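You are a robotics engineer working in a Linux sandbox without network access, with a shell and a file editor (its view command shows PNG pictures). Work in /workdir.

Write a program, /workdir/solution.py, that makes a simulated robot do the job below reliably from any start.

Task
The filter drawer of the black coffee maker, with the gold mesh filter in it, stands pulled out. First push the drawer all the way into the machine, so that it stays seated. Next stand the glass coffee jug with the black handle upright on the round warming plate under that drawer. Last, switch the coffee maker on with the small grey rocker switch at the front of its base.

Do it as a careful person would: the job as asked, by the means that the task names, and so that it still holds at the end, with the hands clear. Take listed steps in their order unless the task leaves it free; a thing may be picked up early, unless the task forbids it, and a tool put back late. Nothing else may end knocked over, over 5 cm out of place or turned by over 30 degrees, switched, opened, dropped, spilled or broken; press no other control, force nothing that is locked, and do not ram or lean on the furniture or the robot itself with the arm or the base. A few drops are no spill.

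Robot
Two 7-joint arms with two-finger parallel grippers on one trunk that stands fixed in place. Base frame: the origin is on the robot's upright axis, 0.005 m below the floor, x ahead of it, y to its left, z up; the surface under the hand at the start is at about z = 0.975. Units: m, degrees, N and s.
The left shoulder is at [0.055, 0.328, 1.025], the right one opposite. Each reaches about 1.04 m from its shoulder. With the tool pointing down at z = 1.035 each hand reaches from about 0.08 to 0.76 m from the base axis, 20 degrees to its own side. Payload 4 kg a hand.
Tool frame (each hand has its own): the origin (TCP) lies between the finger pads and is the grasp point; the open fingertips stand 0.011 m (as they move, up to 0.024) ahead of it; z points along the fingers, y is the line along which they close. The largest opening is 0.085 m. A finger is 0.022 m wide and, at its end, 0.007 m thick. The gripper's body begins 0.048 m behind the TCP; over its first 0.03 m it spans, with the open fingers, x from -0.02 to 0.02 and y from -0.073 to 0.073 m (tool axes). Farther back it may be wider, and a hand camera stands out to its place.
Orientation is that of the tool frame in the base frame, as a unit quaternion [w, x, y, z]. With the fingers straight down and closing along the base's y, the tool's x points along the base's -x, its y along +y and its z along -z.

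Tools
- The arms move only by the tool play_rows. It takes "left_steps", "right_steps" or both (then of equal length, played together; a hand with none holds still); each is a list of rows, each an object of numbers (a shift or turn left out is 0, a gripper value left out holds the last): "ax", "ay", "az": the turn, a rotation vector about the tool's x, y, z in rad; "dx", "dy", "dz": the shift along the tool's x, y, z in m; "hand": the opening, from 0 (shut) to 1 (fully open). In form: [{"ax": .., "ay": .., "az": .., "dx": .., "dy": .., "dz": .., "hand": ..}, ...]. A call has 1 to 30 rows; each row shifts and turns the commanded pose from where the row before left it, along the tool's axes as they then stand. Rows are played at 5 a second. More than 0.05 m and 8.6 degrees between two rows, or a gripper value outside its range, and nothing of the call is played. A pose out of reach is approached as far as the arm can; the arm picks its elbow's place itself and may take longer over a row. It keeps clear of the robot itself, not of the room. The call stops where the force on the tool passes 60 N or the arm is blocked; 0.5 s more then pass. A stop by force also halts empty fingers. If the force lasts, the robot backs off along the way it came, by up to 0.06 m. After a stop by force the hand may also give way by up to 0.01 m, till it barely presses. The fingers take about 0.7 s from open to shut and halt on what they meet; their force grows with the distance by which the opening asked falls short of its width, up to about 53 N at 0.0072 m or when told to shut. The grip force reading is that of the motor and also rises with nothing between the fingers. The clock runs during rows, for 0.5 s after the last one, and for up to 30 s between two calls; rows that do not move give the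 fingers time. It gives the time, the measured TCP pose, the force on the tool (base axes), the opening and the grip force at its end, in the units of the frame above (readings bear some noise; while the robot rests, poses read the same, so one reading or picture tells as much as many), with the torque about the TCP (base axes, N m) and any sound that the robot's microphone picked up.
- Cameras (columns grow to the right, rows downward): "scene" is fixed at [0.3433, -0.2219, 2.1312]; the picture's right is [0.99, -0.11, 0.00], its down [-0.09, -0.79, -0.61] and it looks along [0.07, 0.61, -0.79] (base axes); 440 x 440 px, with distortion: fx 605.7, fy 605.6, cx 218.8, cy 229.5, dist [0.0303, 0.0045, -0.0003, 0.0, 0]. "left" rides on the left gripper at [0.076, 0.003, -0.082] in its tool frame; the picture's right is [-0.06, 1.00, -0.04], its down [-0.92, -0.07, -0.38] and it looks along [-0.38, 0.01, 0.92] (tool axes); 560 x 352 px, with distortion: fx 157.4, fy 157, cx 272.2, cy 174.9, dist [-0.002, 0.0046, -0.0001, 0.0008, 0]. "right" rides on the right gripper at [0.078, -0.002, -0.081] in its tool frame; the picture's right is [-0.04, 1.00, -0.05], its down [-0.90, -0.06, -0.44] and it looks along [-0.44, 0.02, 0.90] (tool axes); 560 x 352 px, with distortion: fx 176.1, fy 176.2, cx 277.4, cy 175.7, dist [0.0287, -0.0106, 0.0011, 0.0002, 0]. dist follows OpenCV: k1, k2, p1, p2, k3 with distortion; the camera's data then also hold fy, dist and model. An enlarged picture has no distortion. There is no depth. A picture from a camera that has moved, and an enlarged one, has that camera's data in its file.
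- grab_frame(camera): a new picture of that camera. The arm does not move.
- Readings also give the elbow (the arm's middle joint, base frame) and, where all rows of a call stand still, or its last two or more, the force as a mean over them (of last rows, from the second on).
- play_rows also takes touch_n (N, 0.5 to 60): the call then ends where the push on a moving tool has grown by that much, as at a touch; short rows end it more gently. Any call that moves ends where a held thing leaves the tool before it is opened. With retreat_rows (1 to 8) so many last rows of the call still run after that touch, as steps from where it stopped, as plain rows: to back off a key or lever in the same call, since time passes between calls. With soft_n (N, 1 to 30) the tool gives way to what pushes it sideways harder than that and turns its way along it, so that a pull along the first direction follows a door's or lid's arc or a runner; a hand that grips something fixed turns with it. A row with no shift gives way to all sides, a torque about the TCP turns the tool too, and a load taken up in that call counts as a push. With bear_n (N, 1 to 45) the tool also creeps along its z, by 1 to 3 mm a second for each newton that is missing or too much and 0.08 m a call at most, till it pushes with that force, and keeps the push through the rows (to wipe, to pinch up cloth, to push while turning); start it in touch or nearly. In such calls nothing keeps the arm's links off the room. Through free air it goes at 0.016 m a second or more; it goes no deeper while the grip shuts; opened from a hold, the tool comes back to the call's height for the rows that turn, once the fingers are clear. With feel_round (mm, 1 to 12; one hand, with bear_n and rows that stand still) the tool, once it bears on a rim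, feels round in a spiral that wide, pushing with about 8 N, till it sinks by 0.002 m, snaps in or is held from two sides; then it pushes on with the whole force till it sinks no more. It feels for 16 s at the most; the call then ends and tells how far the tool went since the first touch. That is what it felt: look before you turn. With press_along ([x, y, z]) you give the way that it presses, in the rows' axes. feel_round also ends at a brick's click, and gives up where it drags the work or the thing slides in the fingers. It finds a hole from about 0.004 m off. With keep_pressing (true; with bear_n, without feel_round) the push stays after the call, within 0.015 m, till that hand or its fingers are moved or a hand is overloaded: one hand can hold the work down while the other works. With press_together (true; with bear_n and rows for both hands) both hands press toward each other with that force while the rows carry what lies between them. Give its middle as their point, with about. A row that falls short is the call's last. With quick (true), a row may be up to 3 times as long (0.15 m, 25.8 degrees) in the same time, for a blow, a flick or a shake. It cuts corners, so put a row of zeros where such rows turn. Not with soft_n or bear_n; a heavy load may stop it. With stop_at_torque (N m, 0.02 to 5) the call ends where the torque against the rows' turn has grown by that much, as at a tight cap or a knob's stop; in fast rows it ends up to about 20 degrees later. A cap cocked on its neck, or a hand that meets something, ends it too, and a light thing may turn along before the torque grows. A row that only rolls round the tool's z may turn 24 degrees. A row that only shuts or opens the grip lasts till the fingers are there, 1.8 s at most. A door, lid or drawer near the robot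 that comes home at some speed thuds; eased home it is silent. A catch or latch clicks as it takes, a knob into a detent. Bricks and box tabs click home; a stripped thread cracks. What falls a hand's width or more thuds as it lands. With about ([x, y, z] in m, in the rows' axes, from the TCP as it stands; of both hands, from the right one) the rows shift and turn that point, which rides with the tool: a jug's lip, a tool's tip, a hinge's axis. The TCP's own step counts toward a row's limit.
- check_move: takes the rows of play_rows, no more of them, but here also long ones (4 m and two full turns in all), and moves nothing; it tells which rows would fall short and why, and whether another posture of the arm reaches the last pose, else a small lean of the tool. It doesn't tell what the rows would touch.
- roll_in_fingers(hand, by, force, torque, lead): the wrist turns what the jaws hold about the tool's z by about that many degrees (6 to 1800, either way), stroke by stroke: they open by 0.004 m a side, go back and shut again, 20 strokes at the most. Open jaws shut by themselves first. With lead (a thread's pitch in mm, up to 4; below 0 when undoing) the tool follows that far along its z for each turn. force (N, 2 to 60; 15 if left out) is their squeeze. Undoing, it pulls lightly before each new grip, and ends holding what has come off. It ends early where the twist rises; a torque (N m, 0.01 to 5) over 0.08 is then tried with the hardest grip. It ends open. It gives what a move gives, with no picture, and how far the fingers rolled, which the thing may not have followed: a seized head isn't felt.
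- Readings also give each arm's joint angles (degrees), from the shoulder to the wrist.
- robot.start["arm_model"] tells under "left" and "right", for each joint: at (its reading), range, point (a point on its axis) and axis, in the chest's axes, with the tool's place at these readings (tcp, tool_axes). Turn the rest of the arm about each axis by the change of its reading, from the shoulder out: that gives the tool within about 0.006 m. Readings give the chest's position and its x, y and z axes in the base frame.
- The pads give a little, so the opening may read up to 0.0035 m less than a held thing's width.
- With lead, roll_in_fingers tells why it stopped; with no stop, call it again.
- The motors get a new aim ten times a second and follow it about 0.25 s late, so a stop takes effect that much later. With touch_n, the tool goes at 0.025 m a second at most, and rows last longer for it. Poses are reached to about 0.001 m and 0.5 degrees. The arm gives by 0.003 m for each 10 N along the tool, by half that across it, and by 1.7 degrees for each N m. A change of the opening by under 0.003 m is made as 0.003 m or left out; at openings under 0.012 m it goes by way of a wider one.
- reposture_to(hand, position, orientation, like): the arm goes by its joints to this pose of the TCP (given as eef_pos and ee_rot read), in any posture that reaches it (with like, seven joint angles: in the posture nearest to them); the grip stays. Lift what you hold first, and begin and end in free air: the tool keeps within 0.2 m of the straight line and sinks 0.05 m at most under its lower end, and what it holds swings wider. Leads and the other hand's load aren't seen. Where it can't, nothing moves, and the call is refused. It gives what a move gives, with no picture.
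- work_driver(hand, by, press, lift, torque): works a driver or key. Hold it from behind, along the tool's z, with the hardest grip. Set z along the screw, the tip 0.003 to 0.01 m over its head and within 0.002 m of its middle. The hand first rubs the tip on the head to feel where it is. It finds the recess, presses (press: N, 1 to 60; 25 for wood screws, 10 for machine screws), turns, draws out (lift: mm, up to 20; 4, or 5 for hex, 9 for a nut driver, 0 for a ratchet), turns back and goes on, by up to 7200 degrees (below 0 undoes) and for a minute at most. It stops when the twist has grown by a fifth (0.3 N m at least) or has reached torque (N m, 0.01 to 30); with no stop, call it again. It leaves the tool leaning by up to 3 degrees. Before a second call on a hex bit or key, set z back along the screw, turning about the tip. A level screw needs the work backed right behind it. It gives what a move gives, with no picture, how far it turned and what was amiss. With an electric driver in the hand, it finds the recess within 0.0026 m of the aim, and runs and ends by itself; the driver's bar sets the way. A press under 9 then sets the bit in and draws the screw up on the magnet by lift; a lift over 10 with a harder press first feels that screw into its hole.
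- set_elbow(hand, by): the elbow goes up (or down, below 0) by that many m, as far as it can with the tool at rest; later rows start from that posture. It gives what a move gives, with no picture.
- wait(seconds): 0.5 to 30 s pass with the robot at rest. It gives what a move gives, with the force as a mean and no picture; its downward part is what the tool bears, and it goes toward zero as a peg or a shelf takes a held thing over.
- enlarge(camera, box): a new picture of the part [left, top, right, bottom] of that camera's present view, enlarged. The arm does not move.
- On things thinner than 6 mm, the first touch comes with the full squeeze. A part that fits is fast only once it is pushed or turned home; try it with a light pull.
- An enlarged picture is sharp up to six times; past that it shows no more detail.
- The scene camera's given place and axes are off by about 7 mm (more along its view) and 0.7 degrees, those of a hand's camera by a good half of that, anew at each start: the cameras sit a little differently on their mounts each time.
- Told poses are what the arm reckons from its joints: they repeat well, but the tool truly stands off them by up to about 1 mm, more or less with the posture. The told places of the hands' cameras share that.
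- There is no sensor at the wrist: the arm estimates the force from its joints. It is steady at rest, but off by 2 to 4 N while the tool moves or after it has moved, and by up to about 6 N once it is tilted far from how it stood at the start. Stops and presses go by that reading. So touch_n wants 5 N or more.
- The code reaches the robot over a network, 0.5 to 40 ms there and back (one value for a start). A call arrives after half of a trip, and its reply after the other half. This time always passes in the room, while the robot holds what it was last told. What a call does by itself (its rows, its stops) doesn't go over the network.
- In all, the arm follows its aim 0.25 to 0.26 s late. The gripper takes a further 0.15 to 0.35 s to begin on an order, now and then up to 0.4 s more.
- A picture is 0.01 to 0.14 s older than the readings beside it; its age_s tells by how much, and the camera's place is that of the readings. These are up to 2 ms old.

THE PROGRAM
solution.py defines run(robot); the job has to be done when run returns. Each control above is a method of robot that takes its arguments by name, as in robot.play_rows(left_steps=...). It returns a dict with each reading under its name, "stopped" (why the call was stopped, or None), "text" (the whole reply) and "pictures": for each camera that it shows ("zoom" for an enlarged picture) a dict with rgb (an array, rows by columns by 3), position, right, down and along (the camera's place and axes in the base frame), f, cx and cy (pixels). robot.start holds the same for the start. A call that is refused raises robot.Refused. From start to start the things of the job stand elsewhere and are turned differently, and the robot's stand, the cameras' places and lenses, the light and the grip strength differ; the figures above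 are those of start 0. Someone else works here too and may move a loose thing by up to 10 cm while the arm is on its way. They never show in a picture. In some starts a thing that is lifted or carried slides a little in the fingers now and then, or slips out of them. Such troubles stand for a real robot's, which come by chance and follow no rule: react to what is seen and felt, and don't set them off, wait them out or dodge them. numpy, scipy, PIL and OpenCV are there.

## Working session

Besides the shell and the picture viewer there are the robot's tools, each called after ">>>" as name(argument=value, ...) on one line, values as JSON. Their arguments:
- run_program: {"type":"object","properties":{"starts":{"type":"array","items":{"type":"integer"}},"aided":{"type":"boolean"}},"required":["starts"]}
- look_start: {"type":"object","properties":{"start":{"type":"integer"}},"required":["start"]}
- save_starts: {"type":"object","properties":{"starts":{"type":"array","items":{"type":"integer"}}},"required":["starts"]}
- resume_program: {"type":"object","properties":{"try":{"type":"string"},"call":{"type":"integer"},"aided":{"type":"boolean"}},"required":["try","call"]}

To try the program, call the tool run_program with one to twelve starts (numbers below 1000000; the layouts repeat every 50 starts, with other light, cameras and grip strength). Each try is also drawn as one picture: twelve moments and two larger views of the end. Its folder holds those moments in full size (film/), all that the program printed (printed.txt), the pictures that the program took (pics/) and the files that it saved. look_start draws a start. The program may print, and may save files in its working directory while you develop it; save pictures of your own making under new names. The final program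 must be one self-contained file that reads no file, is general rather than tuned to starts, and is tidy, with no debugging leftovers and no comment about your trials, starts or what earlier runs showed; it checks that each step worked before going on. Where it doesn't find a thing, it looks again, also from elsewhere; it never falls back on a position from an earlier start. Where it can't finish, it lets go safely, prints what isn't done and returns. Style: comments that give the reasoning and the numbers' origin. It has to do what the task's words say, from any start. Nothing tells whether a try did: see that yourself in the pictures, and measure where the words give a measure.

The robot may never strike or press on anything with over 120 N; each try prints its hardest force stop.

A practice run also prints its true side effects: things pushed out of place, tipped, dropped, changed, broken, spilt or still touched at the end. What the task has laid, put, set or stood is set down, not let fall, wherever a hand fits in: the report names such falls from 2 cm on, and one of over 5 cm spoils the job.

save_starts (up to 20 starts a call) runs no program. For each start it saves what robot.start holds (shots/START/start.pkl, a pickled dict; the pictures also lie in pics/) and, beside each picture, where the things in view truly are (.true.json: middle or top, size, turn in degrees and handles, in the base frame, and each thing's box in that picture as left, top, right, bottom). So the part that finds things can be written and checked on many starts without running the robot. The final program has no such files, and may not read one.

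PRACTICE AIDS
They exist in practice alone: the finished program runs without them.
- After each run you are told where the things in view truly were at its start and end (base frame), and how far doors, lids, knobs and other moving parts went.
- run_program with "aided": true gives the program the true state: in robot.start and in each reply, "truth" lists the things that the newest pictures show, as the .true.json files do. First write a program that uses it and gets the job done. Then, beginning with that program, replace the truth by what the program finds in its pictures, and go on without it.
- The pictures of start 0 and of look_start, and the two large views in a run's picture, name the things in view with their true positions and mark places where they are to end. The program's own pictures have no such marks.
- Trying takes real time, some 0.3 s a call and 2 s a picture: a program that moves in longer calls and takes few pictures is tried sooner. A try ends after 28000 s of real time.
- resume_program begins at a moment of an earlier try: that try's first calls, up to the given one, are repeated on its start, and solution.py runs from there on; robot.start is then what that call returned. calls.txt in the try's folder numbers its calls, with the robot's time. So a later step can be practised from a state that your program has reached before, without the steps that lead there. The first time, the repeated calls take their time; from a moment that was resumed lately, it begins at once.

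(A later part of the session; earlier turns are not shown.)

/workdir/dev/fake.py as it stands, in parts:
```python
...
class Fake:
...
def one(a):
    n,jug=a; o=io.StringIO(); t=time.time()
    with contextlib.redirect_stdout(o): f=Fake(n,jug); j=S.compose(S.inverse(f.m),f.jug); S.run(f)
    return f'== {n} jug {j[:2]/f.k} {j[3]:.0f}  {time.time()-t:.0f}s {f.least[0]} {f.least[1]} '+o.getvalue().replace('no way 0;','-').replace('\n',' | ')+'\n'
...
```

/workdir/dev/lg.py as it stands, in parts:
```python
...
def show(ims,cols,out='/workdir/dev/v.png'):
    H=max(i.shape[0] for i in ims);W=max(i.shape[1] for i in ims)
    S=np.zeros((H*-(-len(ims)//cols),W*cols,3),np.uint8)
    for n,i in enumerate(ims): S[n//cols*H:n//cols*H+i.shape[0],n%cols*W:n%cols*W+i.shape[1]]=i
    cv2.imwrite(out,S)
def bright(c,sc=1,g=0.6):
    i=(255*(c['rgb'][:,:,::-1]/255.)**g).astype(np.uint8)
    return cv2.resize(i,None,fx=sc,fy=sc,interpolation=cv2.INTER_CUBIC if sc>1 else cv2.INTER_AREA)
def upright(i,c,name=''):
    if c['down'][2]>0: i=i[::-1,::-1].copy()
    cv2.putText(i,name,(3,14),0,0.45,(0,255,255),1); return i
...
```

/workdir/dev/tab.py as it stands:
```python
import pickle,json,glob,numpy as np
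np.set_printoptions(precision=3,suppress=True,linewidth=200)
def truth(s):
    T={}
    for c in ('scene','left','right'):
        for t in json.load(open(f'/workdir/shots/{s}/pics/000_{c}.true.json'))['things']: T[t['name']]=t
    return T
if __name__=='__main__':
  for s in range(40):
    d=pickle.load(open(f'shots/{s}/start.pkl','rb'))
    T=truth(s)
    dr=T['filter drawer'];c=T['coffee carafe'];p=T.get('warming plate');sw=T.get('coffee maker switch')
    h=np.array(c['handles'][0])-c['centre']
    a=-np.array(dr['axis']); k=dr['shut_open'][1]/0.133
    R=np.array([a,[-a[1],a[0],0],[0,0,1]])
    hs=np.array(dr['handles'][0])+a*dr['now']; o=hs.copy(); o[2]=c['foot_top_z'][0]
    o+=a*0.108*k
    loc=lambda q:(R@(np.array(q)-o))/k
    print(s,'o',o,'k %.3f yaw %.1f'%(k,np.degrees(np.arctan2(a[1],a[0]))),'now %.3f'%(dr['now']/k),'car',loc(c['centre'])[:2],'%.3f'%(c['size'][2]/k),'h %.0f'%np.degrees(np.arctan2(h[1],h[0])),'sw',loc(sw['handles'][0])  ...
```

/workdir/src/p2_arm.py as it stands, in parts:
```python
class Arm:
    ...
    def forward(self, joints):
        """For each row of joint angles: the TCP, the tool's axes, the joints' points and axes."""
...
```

```bash
cd /workdir && cat src/p4_job.py
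```

```text
class Mishap(Exception):
    """A try at moving the jug went wrong in a way that can be made good."""


def grasp_at(position, yaw, pitch, thickness, cost):
    """A way to hold the jug: the hand's pose in the jug's frame, and the reverse."""
    hand = tool_pose(position, yaw, pitch)
    return SimpleNamespace(hand=hand, jug=inverse(hand), thickness=thickness, cost=cost)


def placing_grasps(scale):
    """On the handle's bend, which can't pivot between the pads as a straight bar can.

    Steeper than 58 degrees the hand would not pass under the drawer's handle.
    """
    return [grasp_at(scale * np.array((0.105, 0.0, 0.125)), 180, pitch,
                     2 * HANDLE_RADIUS * scale, 0.02 * (45 - pitch))
            for pitch in (45, 39, 30, 20)]


def turning_grasps(scale):
    """From above: on the handle's top bar or, where the hand has no room there, on the rim."""
    bar = [grasp_at(scale * np.array((0.084, 0.0, 0.14)), yaw, pitch,
                    2 * HANDLE_RADIUS * scale, 0.02 * (90 - pitch))
           for yaw in (0, 180) for pitch in (90, 70)]
    rim = [grasp_at(point, 30 * i + side, pitch, 0.007 * scale, 3.0 + 0.05 * (90 - pitch))
           for i, point in enumerate(scale * ring(0.057, JUG_HEIGHT + 0.002, 12)) if i
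           for side in (-90, 90) for pitch in (90, 65)]
    return bar + rim + placing_grasps(scale)


class Job:
    STEPS = ('shut the filter drawer', 'stand the jug on the warming plate',
             'switch the coffee maker on')
    OPENING = 0.05  # leaves 18 mm on each side of the handle
    LIFT = 0.012    # how high the jug's foot is carried over what it crosses

    def __init__(self, robot):
        self.arm, self.idle_arm = Arm(robot, 'left'), Arm(robot, 'right')
        self.scene = Scene()
        self.done = 0
        self.hold = None  # the hand's pose in the frame of the jug that it holds
        self.trail = []   # the poses that the held jug has been carried through

    # ---- getting about and looking

    def routes(self):
        return Routes(self.arm, self.idle_arm, self.scene)

    def travel(self, *poses, **options):
        if not self.arm.move(*poses, **options):
            raise Mishap(self.arm.reply['stopped'])

    def arrive(self, way):
        """Go along a way to the end of its approach."""
        first = 1
        if way.swing:
            index, joints = way.swing
            self.travel(*way.poses[1:index])
            first = index + 1
            if not (self.arm.reposture(way.poses[index], joints) and self.arm.reaches(way.poses[first:])):
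                raise Mishap('the arm did not take the posture that was planned')
        self.travel(*way.poses[first:way.arrival])

    def view(self, target, distance, yaw, dip):
        """Bring the camera as near to that view of the target as there is room for."""
        def viewpoint(way):
            far, aside, steeper = way.change
            heading = self.scene.yaw + yaw + aside
            eye = backed(tool_pose(target, heading, dip + steeper), distance + far)[:3]
            # 17 degrees above the tool's axis is the middle of what the fingers leave in view.
            pose = tool_pose(eye, heading, dip + steeper + 17)
            return np.r_[place(pose, -self.arm.camera), pose[3:]]

        changes = list(itertools.product((0.0, 0.05), (0, -15, 15, -30, 30), (0, -12, 12, -24)))
        routes = self.routes().branch('change', changes, lambda c: np.abs(c) @ (20, 0.04, 0.08))
        way = routes.approach(viewpoint, self.arm.opening).best()
        if way is not None:
            self.arrive(way)
            self.arm.grip(FULL_OPENING)

    def press(self, direction, depth, force):
        """Push on by millimetres till the push has grown by that force, or to that depth."""
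        before = self.arm.read('contact_force')
        for _ in range(round(depth / 0.001)):
            going = self.arm.nudge(0.001 * np.asarray(direction))
            if not going or (before - self.arm.read('contact_force')) @ direction > force:
                return True
        return False

    def survey(self, inward):
        """Look ahead, or turned by so many degrees toward the robot's middle, from above the counter."""
        side = 1 if self.arm.side == 'left' else -1
        here = self.arm.pose
        # Straight up first: the fingers may begin beside the jug or in its mouth.
        up = np.r_[here[:2], max(here[2], 1.22), here[3:]]
        # The hand turns about its wrist, which so stays off a side wall that isn't known yet.
        goal = backed(tool_pose((0.11, 0.3 * side, 1.47), -inward * side, 42), -0.31)
        routes = self.routes().extend(lambda way: up, FULL_OPENING)
        swung = routes.swing(lambda way: goal, FULL_OPENING)
        routes.extend(lambda way: goal, FULL_OPENING).ways += swung.ways
        way = routes.best()
        if way is not None:
            way.arrival = None
            self.arrive(way)
        return self.scene.find_machine(self.arm)

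    def find_machine(self):
        for inward in (0, 0, 30, 30):
            if self.survey(inward):
                break
            self.arm, self.idle_arm = self.idle_arm, self.arm
        else:
            raise GiveUp('the coffee maker was not found')
        plate = self.scene.machine[:3]
        if np.linalg.norm(self.idle_arm.points[1] - plate) < np.linalg.norm(self.arm.points[1] - plate):
            self.arm, self.idle_arm = self.idle_arm, self.arm
            self.survey(0)

    def inspect_drawer(self):
        self.view(self.scene.point(-0.1, -0.02, 0.15), 0.4, 25, 28)
        self.scene.see_machine(self.arm)

    def find_jug(self):
        scene = self.scene
        guess = None if scene.jug is None else scene.jug[:3]
        scene.jug = None
        if not scene.find_jug(self.arm):
            for x, yaw, dip in ((-0.28, 10, 68), (-0.12, 20, 45), (-0.38, 30, 70), (-0.25, 45, 55)):
                self.view(scene.point(x, -0.02, 0.08), 0.32, yaw, dip)
                if scene.find_jug(self.arm):
                    break
            else:
                raise GiveUp('the jug was not found standing upright')

    # ---- the drawer

    def shut_drawer(self):
        scene = self.scene

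        def pushing(way, opening):
            """The shut fingertips on the drawer's handle when it is that far open."""
            middle = scene.point(*np.mean(PULL, 0) - (opening, 0, 0))
            corner = 0.007 * abs(np.tan(np.radians(way.yaw)))
            return backed(tool_pose(middle, scene.yaw + way.yaw, way.pitch),
                          tip_reach(0.0) + 0.0055 * scene.scale + corner)

        self.inspect_drawer()
        for _ in range(3):
            opening = scene.drawer
            routes = self.routes().branch('yaw', (0, 10, 20, 30), lambda yaw: 0.03 * yaw)
            routes = routes.branch('pitch', (30, 20, 10, 40), lambda pitch: 0.02 * abs(pitch - 25))
            routes = routes.approach(lambda way: pushing(way, opening + 0.04), 0.0)
            scene.drawer = 0.0
            way = routes.extend(lambda way: pushing(way, 0.0), 0.0, touching=True).best()
            if way is None:
                raise GiveUp('the hand has no way to the drawer')
            self.arm.grip(0.0)
            self.arrive(way)
            self.arm.move(pushing(way, 0.012), speed=0.025, touch_n=20)
            self.arm.move(pushing(way, 0.004), speed=0.01, touch_n=20)
            seated = self.press(scene.inward, 0.009, 4.0)
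            self.arm.nudge(-0.04 * scene.inward)
            self.inspect_drawer()
            if scene.drawer < 0.004:
                return
        raise GiveUp('the drawer does not stay shut')

    # ---- the jug

    def routes_to_jug(self, grasps):
        """Ways to take the jug with one of those grasps and to lift it."""
        def taking(way):
            return compose(way.jug, way.grasp.hand)

        routes = self.routes().branch('jug', [self.scene.jug])
        routes = routes.branch('grasp', grasps, lambda grasp: grasp.cost)
        routes = routes.approach(lambda way: backed(taking(way), 0.06), self.OPENING)
        routes.extend(taking, self.OPENING, touching=True).keep(100)
        return self.carried(routes, lambda way: shifted(way.jug, (0, 0, self.LIFT)))

    def carried(self, routes, jug):
        return routes.extend(lambda way: compose(jug(way), way.grasp.hand), self.OPENING, carrying=True)

    def placing_stations(self, way):
        """The jug's poses on its way in: before the base, raised there, and over the plate."""
        scene = self.scene
        x, _, z = scene.local(way.jug[:3])
        x = max(x, -0.18)  # the belly stays 2 cm before the base till it is raised
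        return [np.r_[scene.point(*spot) + (0, 0, self.LIFT), scene.yaw + way.heading, 0, 0]
                for spot in ((x, 0, z), (x, 0, PLATE_Z), (0, 0, PLATE_Z))]

    def onto_plate(self, routes):
        routes = routes.branch('heading', (175, 185, 195, 210), lambda angle: 0.02 * abs(angle - 195))
        for i in range(3):
            self.carried(routes, lambda way: self.placing_stations(way)[i])
        return routes

    def plan_placing(self):
        return self.onto_plate(self.routes_to_jug(placing_grasps(self.scene.scale))).best()

    def staging_poses(self):
        """Poses on the counter from which the jug could be put in, and what that would cost."""
        scene = self.scene
        jugs = [np.r_[scene.point(x, y, 0), scene.yaw + heading, 0, 0]
                for x, y, heading in itertools.product((-0.18, -0.22, -0.27, -0.33),
                                                       (-0.05, -0.02, 0.01), (175, 185, 195, 210))]
        routes = self.routes().branch('jug', jugs)
        routes = routes.branch('grasp', placing_grasps(scene.scale), lambda grasp: grasp.cost)
        routes = routes.swing(lambda way: compose(way.jug, way.grasp.hand), self.OPENING, imagined=True)
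        routes.extend(lambda way: backed(way.poses[-1], 0.07), self.OPENING, carrying=True)
        costs = {}
        for way in routes.keep(None).ways:
            costs.setdefault(tuple(way.jug), way.cost)
        return costs

    def turning_stations(self, way):
        spot = np.add(way.spot, (0, 0, self.LIFT))
        return [np.r_[spot, way.jug[3] + part * way.spin, 0, 0] for part in (0.0, 0.5, 1.0)]

    def plan_turning(self):
        """Stand the jug before the machine with its handle to the front, or nearer to that."""
        stagings = self.staging_poses()
        routes = self.routes_to_jug(turning_grasps(self.scene.scale)).branch('spin', [0.0])
        routes = routes.branch('spot', {jug[:3] for jug in stagings})
        self.carried(routes, lambda way: self.turning_stations(way)[0])
        turned = []
        for way, (jug, cost) in itertools.product(routes.ways, stagings.items()):
            if jug[:3] == way.spot:
                short = wrap(jug[3] - way.jug[3])
                for whole, rest in itertools.product((short, short - np.copysign(360, short)), (0, 50, 110)):
                    if rest <= abs(whole):
                        turned.append(SimpleNamespace(**{**vars(way), 'spin': whole - np.copysign(rest, whole),
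                                                         'cost': way.cost + 3 * cost + 8 * (rest > 0) + 0.05 * rest}))
        turned.sort(key=lambda way: way.cost)
        for first in range(0, len(turned), 1500):
            routes.ways = turned[first:first + 1500]
            for i in (1, 2):
                self.carried(routes, lambda way: self.turning_stations(way)[i])
            way = routes.extend(lambda way: backed(way.poses[-1], 0.05), self.OPENING, carrying=True).best()
            if way is not None:
                return way
        return None

    def take_jug(self, way):
        scene, arm = self.scene, self.arm
        arm.grip(self.OPENING)
        self.arrive(way)
        if not scene.see_jug(arm):
            raise Mishap('the jug has been moved')
        self.trail = [scene.jug]
        self.travel(compose(scene.jug, way.grasp.hand), touch_n=10)
        arm.grip(0.0)
        if abs(arm.opening - way.grasp.thickness) > 0.004:
            raise Mishap('the fingers missed the jug')
        self.hold = way.grasp.hand
        self.carry(shifted(scene.jug, (0, 0, self.LIFT)))
        self.check_hold()

    def carry(self, jug, **options):
        self.travel(compose(jug, self.hold), speed=0.08, **options)
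        self.trail.append(jug)

    def check_hold(self):
        self.scene.jug = compose(self.arm.pose, inverse(self.hold))
        if self.scene.see_held_jug(self.arm):
            self.hold = compose(inverse(self.scene.jug), self.arm.pose)

    def set_down(self):
        if self.arm.nudge((0, 0, 0.005 - self.LIFT), speed=0.01, touch_n=7):
            self.press((0, 0, -1), 0.012, 3.5)
        self.scene.jug = compose(self.arm.pose, inverse(self.hold))

    def release(self):
        self.arm.grip(self.OPENING)
        self.hold, self.trail = None, []
        self.arm.move(backed(self.arm.pose, 0.06), speed=0.08)

    def place_jug(self, way):
        self.take_jug(way)
        before, raised, over = self.placing_stations(way)
        self.carry(shifted(before, (0, 0, -self.LIFT)))
        self.carry(raised)
        self.check_hold()
        self.carry(raised)
        self.carry(over, touch_n=8)

    def turn_jug(self, way):
        self.take_jug(way)
        for station in self.turning_stations(way):
            self.carry(station)
        self.check_hold()
        self.carry(station)

    def let_go(self):
        """End a hold safely: the jug goes back the way it came and is set down."""
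        if self.hold is not None and self.arm.opening > 0.003:
            self.arm.move(*(compose(jug, self.hold) for jug in self.trail[:0:-1]), speed=0.08)
            self.set_down()
        if self.trail:
            self.release()

    def jug_on_plate(self):
        x, y, z = self.scene.local(self.scene.jug[:3])
        return np.hypot(x, y) < 0.012 and z > PLATE_Z / 2

    def stand_jug(self):
        for _ in range(6):
            self.find_jug()
            if self.jug_on_plate():
                return
            try:
                way = self.plan_placing()
                if way is not None:
                    self.place_jug(way)
                else:
                    way = self.plan_turning()
                    if way is None:
                        raise GiveUp('the hand has no way to take the jug')
                    self.turn_jug(way)
                self.set_down()
                self.release()
            except Mishap as mishap:
                print(f'Trying again: {mishap}')
                self.let_go()
        raise GiveUp('the jug could not be brought onto the plate')

    # ---- the switch

    def inspect_switch(self):
        self.view(self.scene.point(-0.09, -0.01, 0.04), 0.25, 20, 38)
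        self.scene.see_switch(self.arm)

    def switch_on(self):
        scene = self.scene

        def pressing(way, x):
            """The shut fingertips' leading corner at the rocker's upper half, at that depth."""
            pose = tool_pose(scene.point(x, 0, 0.027), scene.yaw + way.yaw, way.pitch)
            corner = (-0.011, -0.007 * np.sign(way.yaw), tip_reach(0.0))
            return np.r_[place(pose, np.negative(corner)), pose[3:]]

        self.inspect_switch()
        for _ in range(3):
            routes = self.routes().branch('yaw', (0, 10, 20, 30, 40), lambda yaw: 0.03 * yaw)
            routes = routes.branch('pitch', (55, 50, 45, 40), lambda pitch: 0.02 * abs(pitch - 50))
            routes = routes.approach(lambda way: pressing(way, -0.15), FULL_OPENING)
            way = routes.extend(lambda way: pressing(way, -0.096), 0.0, touching=True).best()
            if way is None:
                raise GiveUp('the hand has no way to the switch')
            self.arrive(way)
            scene.see_switch(self.arm)
            self.arm.grip(0.0)
            self.travel(pressing(way, -0.107), touch_n=10)
            self.press(scene.inward, 0.011, 3.0)
            self.press(unit(scene.inward + (0, 0, 1)), 0.007, 7.0)
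            self.arm.nudge(-0.05 * scene.inward)
            self.inspect_switch()
            if scene.rocker > 0:
                return
        raise GiveUp('the rocker does not go over')


def run(robot):
    job = Job(robot)
    try:
        job.find_machine()
        for step in (job.shut_drawer, job.stand_jug, job.switch_on):
            step()
            job.done += 1
    except (GiveUp, Mishap, robot.Refused) as reason:
        job.let_go()
        print(f'Not done: {"; ".join(job.STEPS[job.done:])} ({reason}).')
```

```bash
cd /workdir && cat dev/aided_scene.py dev/fake.py dev/lg.py; ls runs shots | head -100
```

```text
import pickle, time
np.set_printoptions(precision=3, suppress=True, linewidth=200)
LOG = []
def true_state(T):
    dr = T['filter drawer']; c = T['coffee carafe']
    a = -np.array(dr['axis']); a /= np.linalg.norm(a)
    k = dr['shut_open'][1] / 0.133
    if 'warming plate' in T:
        k = (dr['handles'][0][2] - T['warming plate']['top'][2]) / 0.235
    o = np.array(dr['handles'][0]) + a * (dr['now'] + 0.108 * k); o[2] -= 0.278 * k
    h = c['yaw'] - 90; d = np.array([np.cos(np.radians(h)), np.sin(np.radians(h)), 0])
    jug = np.r_[(np.array(c['centre']) - 0.0235 * k * d)[:2], c['foot_top_z'][0], h, 0, 0]
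    sw = T.get('coffee maker switch', {'now': -12})['now']
    return np.r_[o, np.degrees(np.arctan2(a[1], a[0])), 0, 0], k, dr['now'] / k, jug, sw

class Scene:
    def __init__(s): s.machine = np.zeros(6); s.jug = None; s.T = {}; s.rocker = -12
    @property
    def yaw(s): return s.machine[3]
    @property
    def inward(s): return rotation(s.machine).apply((1, 0, 0))
    def point(s, *p): return place(s.machine, s.scale * np.array(p, float))
    def local(s, p): return place(inverse(s.machine), p) / s.scale
    def obstacles(s):
        if not s.machine.any(): return np.array(UNSEEN)
        out = np.array(((s.drawer, 0, 0), (0, 0, 0)))
        boxes = [BASE, COLUMN, TANK, HEAD, DRAWER_FRONT - out, PULL - out, *KITCHEN]
        return s.scale * np.array(boxes + [JUG_ZONE] * (s.jug is None))
    def jug_obstacle(s):
        if s.jug is None: return np.zeros((0, 4))
        b = jug_balls(s.scale); return np.c_[place(s.jug, b[:, :3]), b[:, 3]]
    def shot(s, arm, name, pts=None):
        c0 = arm.robot.start['pictures'][arm.side]
        if not hasattr(arm.robot, 'enlarge'): s.T = arm.robot.truth(); return
        p0 = pose_of(arm.robot.start[arm.side + '_eef_pos'], Rotation.from_quat(np.roll(arm.robot.start[arm.side + '_ee_rot'], -1)))
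        box = [0, 0, 560, 352]
        if pts is not None:
            d = (place(p0, place(inverse(arm.pose), pts)) - c0['position']) @ np.array([c0['right'], c0['down'], c0['along']]).T
            uv = np.clip(c0['f'] * d[:, :2] / np.maximum(d[:, 2:], 0.01) + (c0['cx'], c0['cy']), 0, (560, 352))
            sz = np.array((560, 352)); sc = np.clip((np.ptp(uv, axis=0) / sz).max() * 1.1, 1 / 6, 1)
            lo = np.clip((uv.min(0) + uv.max(0)) / 2 - sc * sz / 2, 0, sz - sc * sz)
            box = [int(v) for v in np.r_[lo, lo + sc * sz]]
        r = arm.robot.enlarge(camera=arm.side, box=box)
        if not s.T: s.T = {t['name']: t for t in arm.robot.start['truth']}
        seen = {t['name']: t for t in r['truth']}; s.T.update(seen)
        LOG.append(dict(name=name, side=arm.side, pic=r['pictures']['zoom'], pose=arm.pose, opening=arm.opening, T=dict(s.T), seen=list(seen), box=box))
    def corners(s, box, pad=0.012): return s.point(*[c for c in itertools.product(*(np.array(box) + ((-pad,), (pad,))).T)])
    def set_machine(s): s.machine, s.scale, s.drawer, _, s.rocker = true_state(s.T)
    def pads(s, arm):
        w = arm.opening; t = tip_reach(w)
        s.shot(arm, 'pads', place(arm.pose, list(itertools.product((-0.015, 0.015), (-w / 2 - 0.015, w / 2 + 0.015), (t - 0.04, t + 0.006)))))
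    def find_machine(s, arm):
        s.shot(arm, 'survey'); s.set_machine(); s.see_machine(arm); return True
    def see_machine(s, arm):
        s.shot(arm, 'base', s.corners(((-0.1, -0.158, 0), (0.08, 0.078, 0.043))))
        s.shot(arm, 'drawer', s.corners(((-0.115 - s.drawer, -0.08, 0.233), (-0.08, 0.078, 0.34))))
        s.pads(arm); s.set_machine()
    def jugshot(s, arm, name):
        b = s.jug_obstacle(); s.shot(arm, name, np.r_[b[:, :3], place(s.jug, ring(0.07, 0.0, 8)), place(s.jug, ring(0.075, 0.15, 8))])
    def find_jug(s, arm):
        if not getattr(s, 'viewed', False): s.shot(arm, 'jug_any'); s.viewed = True; j = true_state(s.T)[3]
        else: s.shot(arm, 'jug_search'); s.viewed = False; j = true_state(s.T)[3]
        if s.viewed and s.local(j[:3])[2] < 0.02 and not getattr(s, 'known', False): return False
        s.known = True; s.viewed = False
        s.jug = j; s.jugshot(arm, 'jug_zoom'); return True
    def see_jug(s, arm):
        s.jugshot(arm, 'jug_near'); j = true_state(s.T)[3]
        ok = extent(difference(j, s.jug), 0.01, 8) < 1; s.jug = j
        if not ok: s.known = False
        return ok
    def see_held_jug(s, arm):
        s.jugshot(arm, 'jug_held'); s.pads(arm); c = s.T['coffee carafe']
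        if LOG: print('w %.1f %.0fN tilt' % (1e3 * arm.opening, arm.read('grip_force')), c['tilt'], 'z %.0f' % (1e3 * (c['foot_top_z'][0] - s.machine[2])), end='; ')
        return False
    def see_switch(s, arm):
        s.shot(arm, 'sw_full')
        s.shot(arm, 'sw_base', s.corners(((-0.1, -0.158, 0), (0.0, 0.078, 0.043))))
        s.shot(arm, 'switch', s.corners(((-0.1, -0.06, 0), (-0.09, 0.02, 0.043)), 0.005)); s.set_machine()

_press = Job.press
def press(self, direction, depth, force):
    before = self.arm.read('contact_force'); F = []
    for _ in range(round(depth / 0.001)):
        going = self.arm.nudge(0.001 * np.asarray(direction)); F.append((before - self.arm.read('contact_force')) @ direction)
        if LOG and direction[2] > 0.1: print([t['now'] for t in self.arm.robot.enlarge(camera=self.arm.side, box=[0, 0, 560, 352])['truth'] if 'switch' in t['name']], end='')
        if not going or F[-1] > force: break
    if hasattr(self.arm.robot, 'enlarge'): print('press', len(F), np.round(F[-7 if direction[2] > 0.1 else -3:], 1))
    return F[-1] > force
Job.press = press
_best = Routes.best
def best(self):
    self.keep(25); w = _best(self)
    if w is None: print('no way', len(self.ways), end='; '); return w
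    i = [x is w for x in self.ways].index(True)
    d = {k: v for k, v in vars(w).items() if k in ('change', 'yaw', 'pitch', 'heading', 'spot')}
    if hasattr(w, 'grasp'): d['g'] = (round(w.grasp.thickness * 1000), round(w.grasp.hand[3]), round(wrap(w.grasp.hand[5] - 90).item()))
    if hasattr(w, 'spin'): d['spin'] = round(float(w.spin))
    if 'spot' in d: d['spot'] = self.scene.local(d['spot'])[:2]; d['to'] = round(float((w.jug[3] + w.spin - self.scene.yaw) % 360))
    if i or w.cost > 2 or 'g' in d: print('way', i, '%.1f' % w.cost, 'swing' if w.swing else '', *d.values())
    return w
Routes.best = best
_arrive = Job.arrive
GAPS = []
_play = Arm.play
def play(self, rows, **o):
    r = _play(self, rows, **o); sc = JOB[0].scene
    if not r: print('STOP', self.reply['stopped'][:90])
    if sc.machine.any() and LOG:
        b = self.balls(self.joints[None], np.zeros((0, 4)))[0]; b[:, :3] = place(inverse(sc.machine), b[:, :3])
        GAPS.append(box_gaps(b, sc.scale * np.array(KITCHEN)).min() + 0.015)
    return r
Arm.play = play
JOB = []
_init = Job.__init__
def init(self, robot): _init(self, robot); JOB[:] = [self]
Job.__init__ = init
_run = run
def run(robot):
    try: _run(robot)
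    finally:
        if GAPS: print('least link gap %.3f' % min(GAPS))
        if LOG: pickle.dump(dict(start=robot.start, log=LOG), open('log.pkl', 'wb'))
"""Offline kinematic stand-in for the robot, to test the planner."""
import sys,pickle,time,io,contextlib,numpy as np
sys.path.insert(0,'/workdir/dev')
from tab import truth
src=''.join(open('/workdir/'+f).read() for f in ('src/p0_head.py','src/p1_geom.py','src/p2_arm.py','src/p4_job.py','dev/aided_scene.py'))
import types; S=types.ModuleType('S'); exec(compile(src,'S','exec'),S.__dict__)
class Fake:
    class Refused(Exception): pass
    def __init__(s,n,jug=None):
        s.start=pickle.load(open(f'/workdir/shots/{n}/start.pkl','rb')); s.now=dict(s.start); s.T=truth(n)
        s.arms={k:S.Arm(s,k) for k in('left','right')}
        s.m,s.k,_,s.jug,_=S.true_state(s.T); s.hold=None
        if jug is not None: s.jug=np.r_[S.place(s.m,s.k*np.r_[jug[:2],0]),s.m[3]+jug[2],0,0]
    def truth(s):
        h=np.radians(s.jug[3]); c=s.T['coffee carafe']
        c.update(centre=s.jug[:3]+0.0235*s.k*np.array([np.cos(h),np.sin(h),0]),yaw=s.jug[3]+90,foot_top_z=[s.jug[2],0]); return s.T
    def reposture_to(s,hand,position,orientation,like):
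        a=s.arms[hand]; a.reply=s.now; s.gap(a,np.linspace(a.joints,np.radians(like),20))
        s.now=dict(s.now); s.now.update({hand+'_eef_pos':position,hand+'_ee_rot':orientation,hand+'_joint angles':like}); return s.now
    def gap(s,a,q):
        b=a.balls(q,S.hand_balls(a.opening)[1]); b[...,:3]=S.place(S.inverse(s.m),b[...,:3]); g=S.box_gaps(b,s.k*np.array(S.KITCHEN))
        if g.min()<s.least[0]: s.least=(round(g.min(),3),[int(x) for x in np.unravel_index(g.argmin(),g.shape)[1:]])
    least=(1,0)
    def check_move(s,**k): return {'text':''}
    def play_rows(s,left_steps=None,right_steps=None,**o):
        side='left' if left_steps else 'right'; a=s.arms[side]; a.reply=s.now; p=a.pose; q=a.joints[None]; w=a.opening
        for r in left_steps or right_steps:
            g=lambda *k:[r.get(x,0) for x in k]
            assert np.linalg.norm(g('dx','dy','dz'))<=0.05 and np.degrees(np.linalg.norm(g('ax','ay','az')))<8.6
            p=S.compose(p,S.pose_of(g('dx','dy','dz'),S.Rotation.from_rotvec(g('ax','ay','az'))))
            q,ok=a.follow(q,p[None])
            if not ok[0]: q,ok=a.follow(q,p[None])
            if not ok[0]: print('SHORT',p,np.degrees(q).round())
            s.gap(a,q)
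            tip=S.place(S.inverse(s.m),S.place(p,(0,0,0.024)))/s.k
            dr=s.T['filter drawer']
            if abs(tip[2]-0.28)<0.01 and abs(tip[1])<0.02 and tip[0]>-0.118:
                dr['handles']=[np.array(dr['handles'][0])-np.array(dr['axis'])*dr['now']]; dr['now']=0
            if tip[2]<0.03 and tip[0]>-0.112: s.T['coffee maker switch']={'now':12}
            if s.hold is not None: s.jug=S.compose(p,s.hold)
            if 'hand' in r:
                w=r['hand']*0.085; s.hold=None
                l=S.place(S.inverse(s.jug),p[:3])/s.k
                if w==0 and np.hypot(*l[:2])<0.11 and 0.1<l[2]<0.16:
                    s.hold=S.compose(S.inverse(p),s.jug); w=s.k*(0.007 if np.hypot(*l[:2])<0.07 else 0.014)
                elif w>0: s.jug[2]=s.m[2]+(0.043*s.k if s.jug[2]>s.m[2]+0.02 else 0)
        s.now=dict(s.now); s.now.update({side+'_eef_pos':p[:3],side+'_ee_rot':np.roll(S.rotation(p).as_quat(),1),side+'_joint angles':np.degrees(q[0]),side+'_gripper_width':w,'stopped':None})
        return s.now
def one(a):
    n,jug=a; o=io.StringIO(); t=time.time()
    with contextlib.redirect_stdout(o): f=Fake(n,jug); j=S.compose(S.inverse(f.m),f.jug); S.run(f)
    return f'== {n} jug {j[:2]/f.k} {j[3]:.0f}  {time.time()-t:.0f}s {f.least[0]} {f.least[1]} '+o.getvalue().replace('no way 0;','-').replace('\n',' | ')+'\n'
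if __name__=='__main__':
    from multiprocessing import Pool
    with Pool(2) as P:
        for r in P.imap(one,[(int(n),None) for n in sys.argv[1:]]): print(r,end='',flush=True)
import sys,cv2,numpy as np,pickle
def load(run): return {n:(list(r['pictures'].values())[0],r.get('truth'),p,R) for n,r,p,R in pickle.load(open(f'/workdir/runs/{run}/log.pkl','rb'))}
def show(ims,cols,out='/workdir/dev/v.png'):
    H=max(i.shape[0] for i in ims);W=max(i.shape[1] for i in ims)
    S=np.zeros((H*-(-len(ims)//cols),W*cols,3),np.uint8)
    for n,i in enumerate(ims): S[n//cols*H:n//cols*H+i.shape[0],n%cols*W:n%cols*W+i.shape[1]]=i
    cv2.imwrite(out,S)
def bright(c,sc=1,g=0.6):
    i=(255*(c['rgb'][:,:,::-1]/255.)**g).astype(np.uint8)
    return cv2.resize(i,None,fx=sc,fy=sc,interpolation=cv2.INTER_CUBIC if sc>1 else cv2.INTER_AREA)
def upright(i,c,name=''):
    if c['down'][2]>0: i=i[::-1,::-1].copy()
    cv2.putText(i,name,(3,14),0,0.45,(0,255,255),1); return i
if __name__=='__main__':
    L=load(sys.argv[1]); cols=int(sys.argv[2]); sc=float(sys.argv[3])
    show([upright(bright(L[n][0],sc),L[n][0],n) for n in sys.argv[4:] or L],cols)
runs:
002_start1
004_start25
005_start0
006_start25
007_start125
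007_start23
007_start25
007_start34
007_start75
007_start84
008_start50
009_start25
009_start34
009_start84
010_start5
011_start0
011_start37
011_start39
011_start5
012_start12
012_start13
012_start14
012_start27
012_start34
012_start38
012_start5
012_start87
013_start27
014_start0
015_start0

shots:
0
1
10
11
12
13
14
15
16
17
18
19
2
20
21
22
23
24
25
26
27
28
29
3
30
31
32
33
34
35
36
37
38
39
4
5
6
7
8
9
```

```bash
cd /workdir && cat > dev/lv.py <<'E'
import sys,pickle,cv2,numpy as np
sys.path.insert(0,'/workdir/dev')
from lg import show,bright,upright
def load(run): return pickle.load(open(f'/workdir/runs/{run}/log.pkl','rb'))
if __name__=='__main__':
    L=load(sys.argv[1])['log']; cols=int(sys.argv[2]); sc=float(sys.argv[3])
    idx=[int(i) for i in sys.argv[4:]] or range(len(L))
    print([(i,l['name']) for i,l in enumerate(L)])
    show([upright(bright(L[i]['pic'],sc),L[i]['pic'],f"{i} {L[i]['name']}") for i in idx],cols)
E
python3 dev/lv.py 011_start0 6 0.5
```

```text
[(0, 'survey'), (1, 'base'), (2, 'drawer'), (3, 'pads'), (4, 'base'), (5, 'drawer'), (6, 'pads'), (7, 'base'), (8, 'drawer'), (9, 'pads'), (10, 'jug_any'), (11, 'jug_search'), (12, 'jug_zoom'), (13, 'jug_near'), (14, 'jug_held'), (15, 'pads'), (16, 'jug_held'), (17, 'pads'), (18, 'jug_any'), (19, 'jug_zoom'), (20, 'jug_near'), (21, 'jug_held'), (22, 'pads'), (23, 'jug_held'), (24, 'pads'), (25, 'jug_any'), (26, 'jug_zoom'), (27, 'sw_full'), (28, 'sw_base'), (29, 'switch'), (30, 'sw_full'), (31, 'sw_base'), (32, 'switch'), (33, 'sw_full'), (34, 'sw_base'), (35, 'switch'), (36, 'sw_full'), (37, 'sw_base'), (38, 'switch'), (39, 'sw_full'), (40, 'sw_base'), (41, 'switch'), (42, 'sw_full'), (43, 'sw_base'), (44, 'switch'), (45, 'sw_full'), (46, 'sw_base'), (47, 'switch')]
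```

View /workdir/dev/v.png

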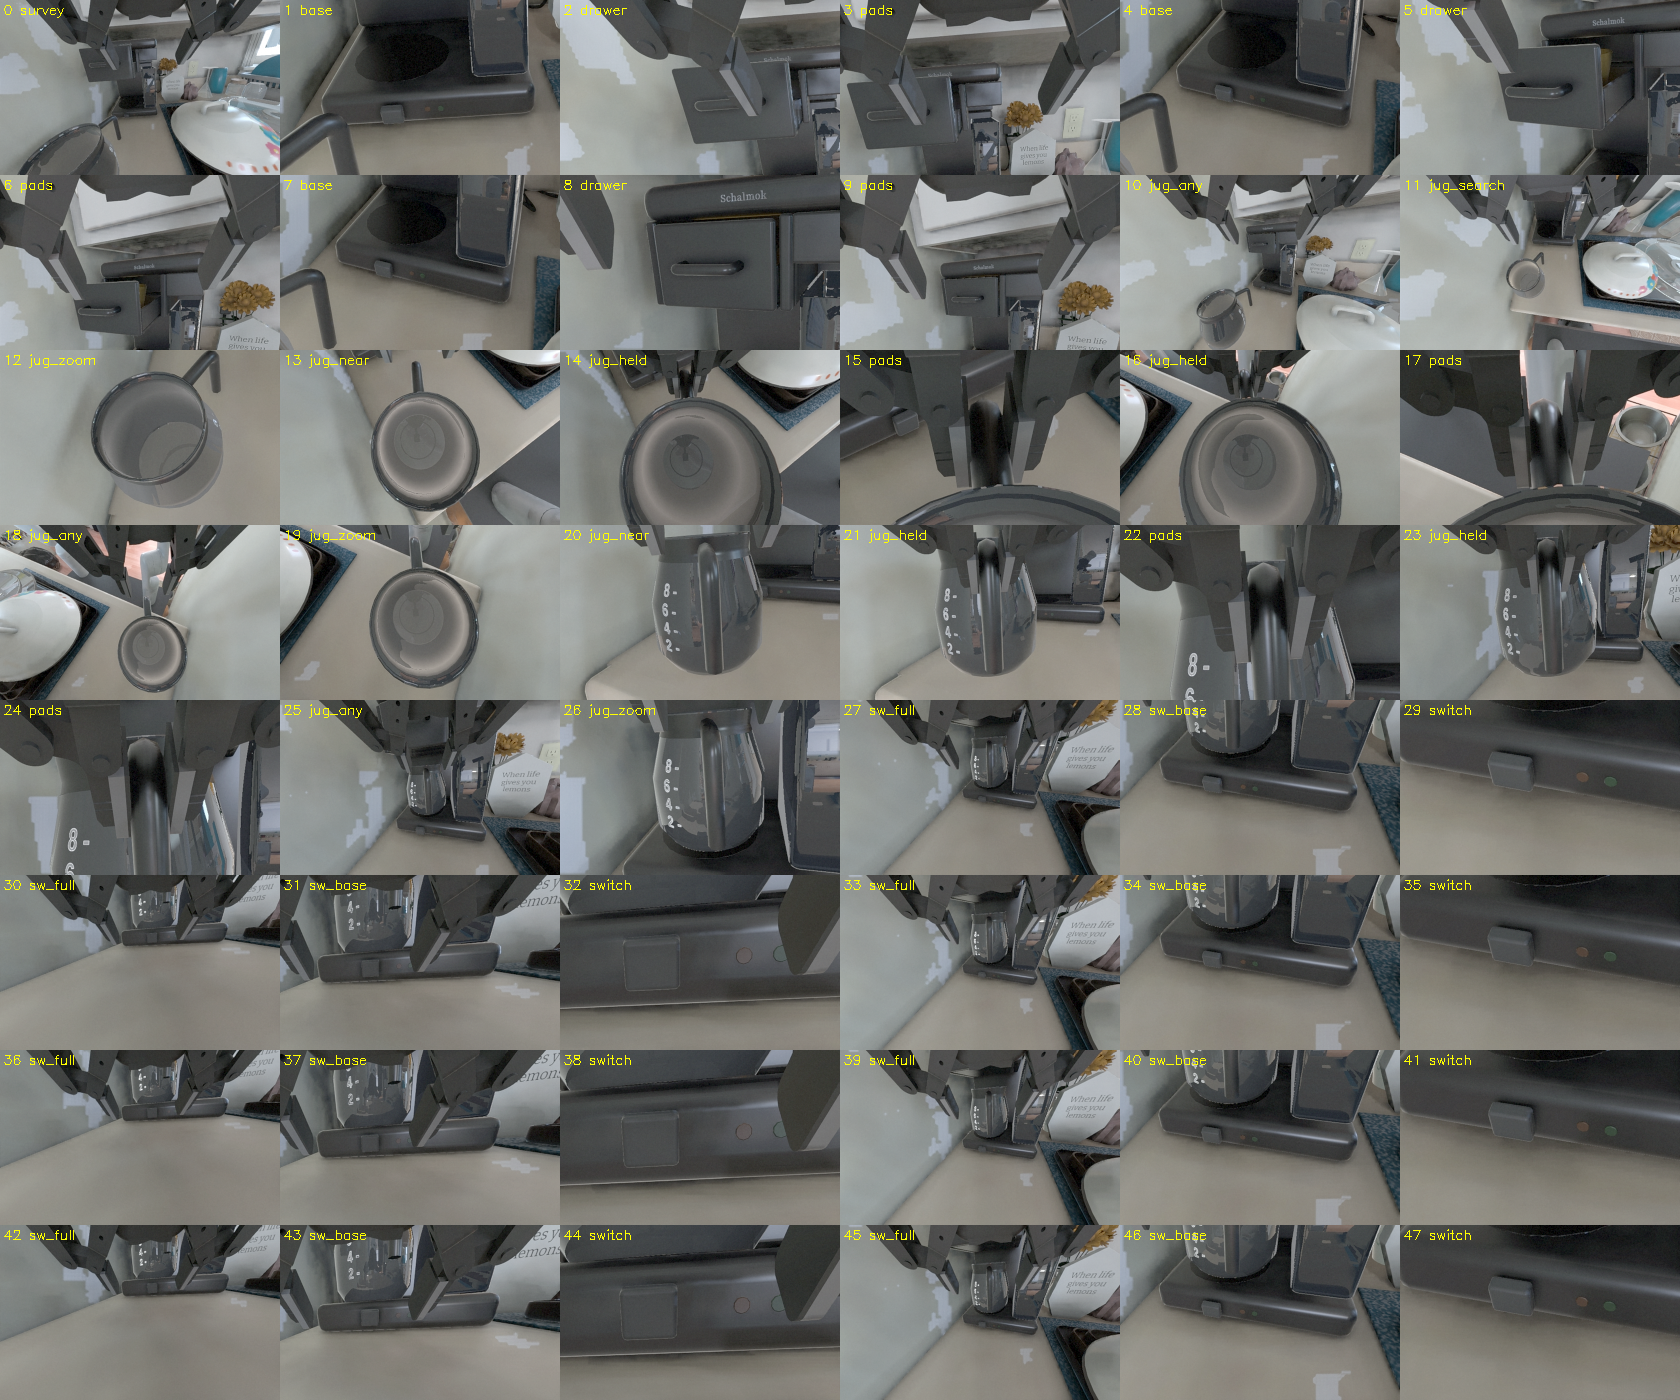

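```bash
cd /workdir && cat runs/015_start0/printed.txt | cut -c1-220 | head -70; for r in 011_start0 012_start13 012_start27; do echo == $r; cut -c1-260 runs/$r/printed.txt; done; ls runs/011_start0 runs/011_start0/film
```

```text
0 [-104.4    0.6   29.6] [ 0.  -0.2  0.2] -12.0 [0.589, 0.438, 0.997]
1 [-102.7    1.4   29.6] [ 0.9  0.  -0.5] -11.8 [0.589, 0.438, 0.997]
2 [-102.5    1.3   29.3] [ 7.2 -0.9 -1.8] -11.7 [0.589, 0.438, 0.997]
3 [-101.     1.3   30.6] [ 8.6 -1.1 -3.6] -2.8 [0.589, 0.438, 0.997]
4 [-100.3    1.2   31. ] [ 6.7 -1.6 -1.2] 1.3 [0.589, 0.438, 0.997]
5 [-100.     1.    31.4] [ 4.9 -1.3  1.4] 1.6 [0.589, 0.438, 0.997]
6 [-99.9   0.6  32.1] [ 3.7 -1.3  1.5] 2.2 [0.589, 0.438, 0.997]
7 [-97.6  -0.7  36. ] [-0.9 -0.4  1.1] 2.2 [0.589, 0.438, 0.997]
8 [-97.5  -0.7  36.1] [-0.9 -0.3  1. ] 2.2 [0.589, 0.438, 0.997]
9 [-97.3  -2.3  37.2] [-0.1  0.   0.7] 2.2 [0.589, 0.438, 0.997]
10 [-96.6  -2.8  39. ] [-1.4  1.6  0.7] 2.2 [0.589, 0.438, 0.997]
11 [-96.4  -2.1  39.3] [ 0.1 -1.  -0.3] 2.2 [0.589, 0.438, 0.997]
12 [-94.8  -1.9  39.2] [-1.2 -0.9  0.1] 2.2 [0.589, 0.438, 0.997]
13 [-93.3  -1.7  39.3] [-0.6 -0.4 -0.1] 2.2 [0.589, 0.438, 0.997]
14 [-92.1  -1.9  39.4] [ 0.2 -0.4 -0.4] 2.2 [0.589, 0.438, 0.997]
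15 [-91.4  -1.9  39.4] [ 3.1 -1.1 -0.4] 2.2 [0.589, 0.438, 0.997]
== 011_start0
press [1.3 0.9 0.5 0.7 1.3 2.5 4.9]
no way 0; way 0 2.8 [ -40.    4.  -38.   74.    3.  103. -151.] {'spot': array([-0.33,  0.01]), 'g': (14, 0, 90), 'spin': -123, 'to': 210}
w 14.5 53N tilt 0 z 13; w 14.5 53N tilt 0 z 12; press [-1.  -0.7 -0.8 -0.8  0.7  2.9  5.5]
way 0 2.2  {'heading': 195, 'g': (14, 180, 39)}
w 14.5 52N tilt 0 z 11; w 14.5 53N tilt 0 z 56; press [-1.2 -0.9 -0.5 -0.2 -0.3 -0.2  1.1  3.8]
press [-0.1  0.4  1.4  0.2  0.3  1.   2.5  4.8  7.6]
press [0.1 0.9 1.8 0.1 0.2 0.5 1.7 4.8 7. ]
press [ 0.3 -0.6 -0.6 -0.1 -0.9 -0.8  0.9  2.1  4.3  6.3]
Not done: switch the coffee maker on (the rocker does not go over).
least link gap 0.036
== 012_start13
press 9 [0.8 0.5 1. ]
no way 0; way 0 3.5  [-0.33 -0.02] (14, 0, 70) -200 175
w 14.9 36N tilt 1 z 10; w 14.9 36N tilt 4 z 1; press 7 [1.  2.1 5.3]
way 0 3.8 swing 90 185 (14, 180, 45)
Trying again: the jug has been moved
way 0 2.2  185 (14, 180, 39)
w 14.9 36N tilt 1 z 11; w 14.9 36N tilt 0 z 57; press 7 [1.1 2.6 4.2]
press 8 [0.6 3.  5.5]
[-12.0][-11.9][-11.9][-11.9][-11.9][-11.9][-11.9]press 7 [1.1 1.4 3.  4.9 5.1 4.  4. ]
press 7 [0.1 2.1 3.1]
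[-11.8][-11.8][-11.8][-11.8][-11.8][-11.8][-11.8]press 7 [1.1 2.6 2.9 4.  5.7 6.1 6.4]
press 9 [0.6 2.  4.3]
[-11.7][-11.7][-11.7][-11.7][-11.6][-11.6][-11.6]press 7 [1.9 3.1 3.5 5.2 5.3 5.1 2.4]
Not done: switch the coffee maker on (the rocker does not go over).
least link gap 0.048
== 012_start27
press 9 [1.5 1.1 1.2]
STOP stopped in row 9 (left hand): the arm was blocked (hand on something outside); the command
Not done: shut the filter drawer; stand the jug on the warming plate; switch the coffee maker on (stopped in row 9 (left hand): the arm was blocked (hand on something outside); the commanded pose is now the measured one).
least link gap 0.042
runs/011_start0:
calls.txt
film
film.png
log.pkl
pics
printed.txt
solution.py

runs/011_start0/film:
00_0s.png
01_16s.png
02_27s.png
03_47s.png
04_59s.png
05_72s.png
06_90s.png
07_101s.png
08_114s.png
09_133s.png
10_149s.png
11_163s.png
```

```bash
cd /workdir && python3 -c "
import sys; sys.path.insert(0,'dev')
from lv import load
L=load('011_start0')['log']
for k,v in L[-1]['T'].items():
    if 'coffee' in k or 'drawer' in k or 'plate' in k or 'filter' in k: print(k,v)
"
```

```text
filter drawer {'name': 'filter drawer', 'centre': [0.657, 0.438, 1.231], 'handles': [[0.575, 0.438, 1.253]], 'moves': 'slides', 'axis': [-1.0, 0.0, 0.0], 'now': 0.0, 'shut_open': [0.0, 0.133]}
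coffee carafe {'name': 'coffee carafe', 'centre': [0.659, 0.431, 1.092], 'size': [0.134, 0.181, 0.149], 'yaw': -75.0, 'tilt': 0, 'foot_top_z': [1.018, 1.167], 'handles': [[0.582, 0.41, 1.1]]}
warming plate {'name': 'warming plate', 'top': [0.683, 0.438, 1.018], 'size': [0.136, 0.136], 'yaw': -90.0}
coffee maker switch {'name': 'coffee maker switch', 'centre': [0.587, 0.438, 0.996], 'handles': [[0.583, 0.438, 0.995]], 'moves': 'turns', 'axis': [0.0, 1.0, 0.0], 'pivot': [0.589, 0.438, 0.997], 'now': -11.7, 'shut_open': [-12.0, 12.0]}
mesh coffee filter {'name': 'mesh coffee filter', 'centre': [0.68, 0.438, 1.246], 'size': [0.106, 0.106, 0.071], 'yaw': -90.0, 'tilt': 0, 'foot_top_z': [1.211, 1.282]}
glass turntable plate {'name': 'glass turntable plate', 'centre': [0.471, -0.105, 1.036], 'size': [0.305, 0.305, 0.011], 'yaw': -90.0, 'tilt': 0, 'foot_top_z': [1.03, 1.042]}
coffee maker {'name': 'coffee maker', 'centre': [0.717, 0.4, 1.156], 'size': [0.244, 0.249, 0.361], 'yaw': -90.0, 'tilt': 0, 'foot_top_z': [0.975, 1.336]}
```

```bash
cd /workdir && python3 -c "
import cv2,numpy as np
a=[cv2.imread('runs/011_start0/film/'+f) for f in ('01_16s.png','10_149s.png')]
print(a[0].shape)
cv2.imwrite('dev/v.png',np.hstack(a))"; grep -n reposture runs/012_start14/calls.txt runs/012_start87/calls.txt | cut -c1-400; cat runs/012_start14/printed.txt | cut -c1-500
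```

```text
(400, 640, 3)
Not done: shut the filter drawer; stand the jug on the warming plate; switch the coffee maker on (it found no way there; nothing moved).grep: runs/012_start14/calls.txt: No such file or directory
```

View /workdir/dev/v.png

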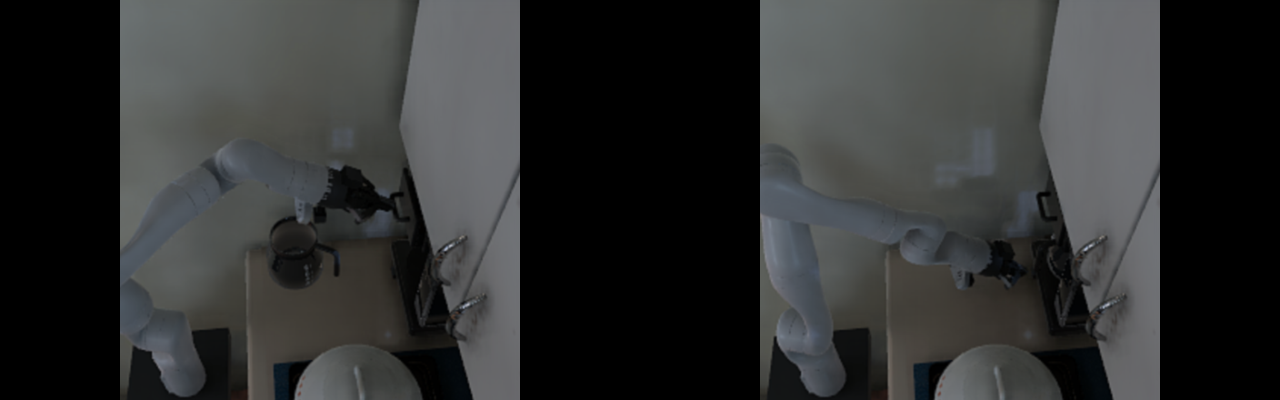

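```bash
cd /workdir && cat > /tmp/t.py <<'E'
import sys; sys.path.insert(0,'/workdir/dev')
import fake; from fake import *
o=Fake.reposture_to
def rp(s,hand,position,orientation,like):
    a=s.arms[hand]; a.reply=s.now
    q=np.linspace(a.joints,np.radians(like),30); tcp,_,pts,_=a.forward(q)
    line=np.linspace(tcp[0],tcp[-1],50)
    print('REPOST',hand,np.degrees(a.joints).round(),np.round(like),'dev %.3f sink %.3f'%(S.cdist(tcp,line).min(1).max(), min(tcp[0,2],tcp[-1,2])-tcp[:,2].min()),'elbow',pts[-1,3],file=sys.stderr)
    return o(s,hand,position,orientation,like)
Fake.reposture_to=rp
for n in (14,38,37,13,12,34,39,5): print(n,file=sys.stderr); one((n,None))
E
python3 /tmp/t.py
```

```text
14
REPOST left [ -78.  -18.  -39.   83.  -11.  111. -144.] [ -70.  -43.  -11.  106.  -48.   87. -130.] dev 0.027 sink 0.009 elbow [-0.042  0.061  1.332]
REPOST left [-143.   -1. -151.  103.   -1.   76.  -33.] [ -8.   1. -21. 103.   0.  76. 142.] dev 0.010 sink 0.000 elbow [0.067 0.337 1.445]
38
REPOST left [-116.  -19.  -81.   72.  -20.  111. -151.] [ -71.  -43.  -11.  106.  -48.   87. -130.] dev 0.030 sink 0.020 elbow [-0.041  0.061  1.332]
REPOST left [-145.  -19. -105.   69.  -19.  105. -146.] [-143.  -31.  -81.   69.  -33.  112. -132.] dev 0.004 sink 0.003 elbow [0.229 0.187 1.383]
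37
REPOST right [117. -32.  64.  74.  33. 117. 139.] [ 63. -36.   6. 106.  43.  80. 127.] dev 0.009 sink 0.000 elbow [-0.048 -0.551  1.366]
13
REPOST left [-15.  16. -14.  57.   4. 107.   9.] [-164.  -19. -138.   56.  -13.  109. -153.] dev 0.135 sink 0.000 elbow [0.189 0.276 1.422]
12
REPOST left [-18.   9. -21.  93.   3.  78. -93.] [-17.   9. -20.  93.   3.  78. 147.] dev 0.000 sink 0.000 elbow [0.119 0.354 1.441]
34
REPOST left [ -39.  -21.  -28.  118.  -15.   61. -164.] [-110.  -40.  -60.  103.  -34.   98. -123.] dev 0.026 sink 0.000 elbow [0.145 0.069 1.344]
39
REPOST left [ -77.  -16.  -39.   77.  -11.  115. -145.] [ -70.  -43.  -11.  106.  -48.   87. -130.] dev 0.027 sink 0.019 elbow [-0.042  0.061  1.332]
REPOST left [ 112.   42.  154.  117.  -23.   82. -165.] [  92.   32.  137.  108.  -22.   97. -133.] dev 0.004 sink 0.004 elbow [0.067 0.101 1.378]
5
REPOST left [66. -4. 79. 96.  4. 85. 42.] [ -56.    3.  -42.   93.    2.   85. -167.] dev 0.008 sink 0.000 elbow [0.062 0.347 1.445]
```

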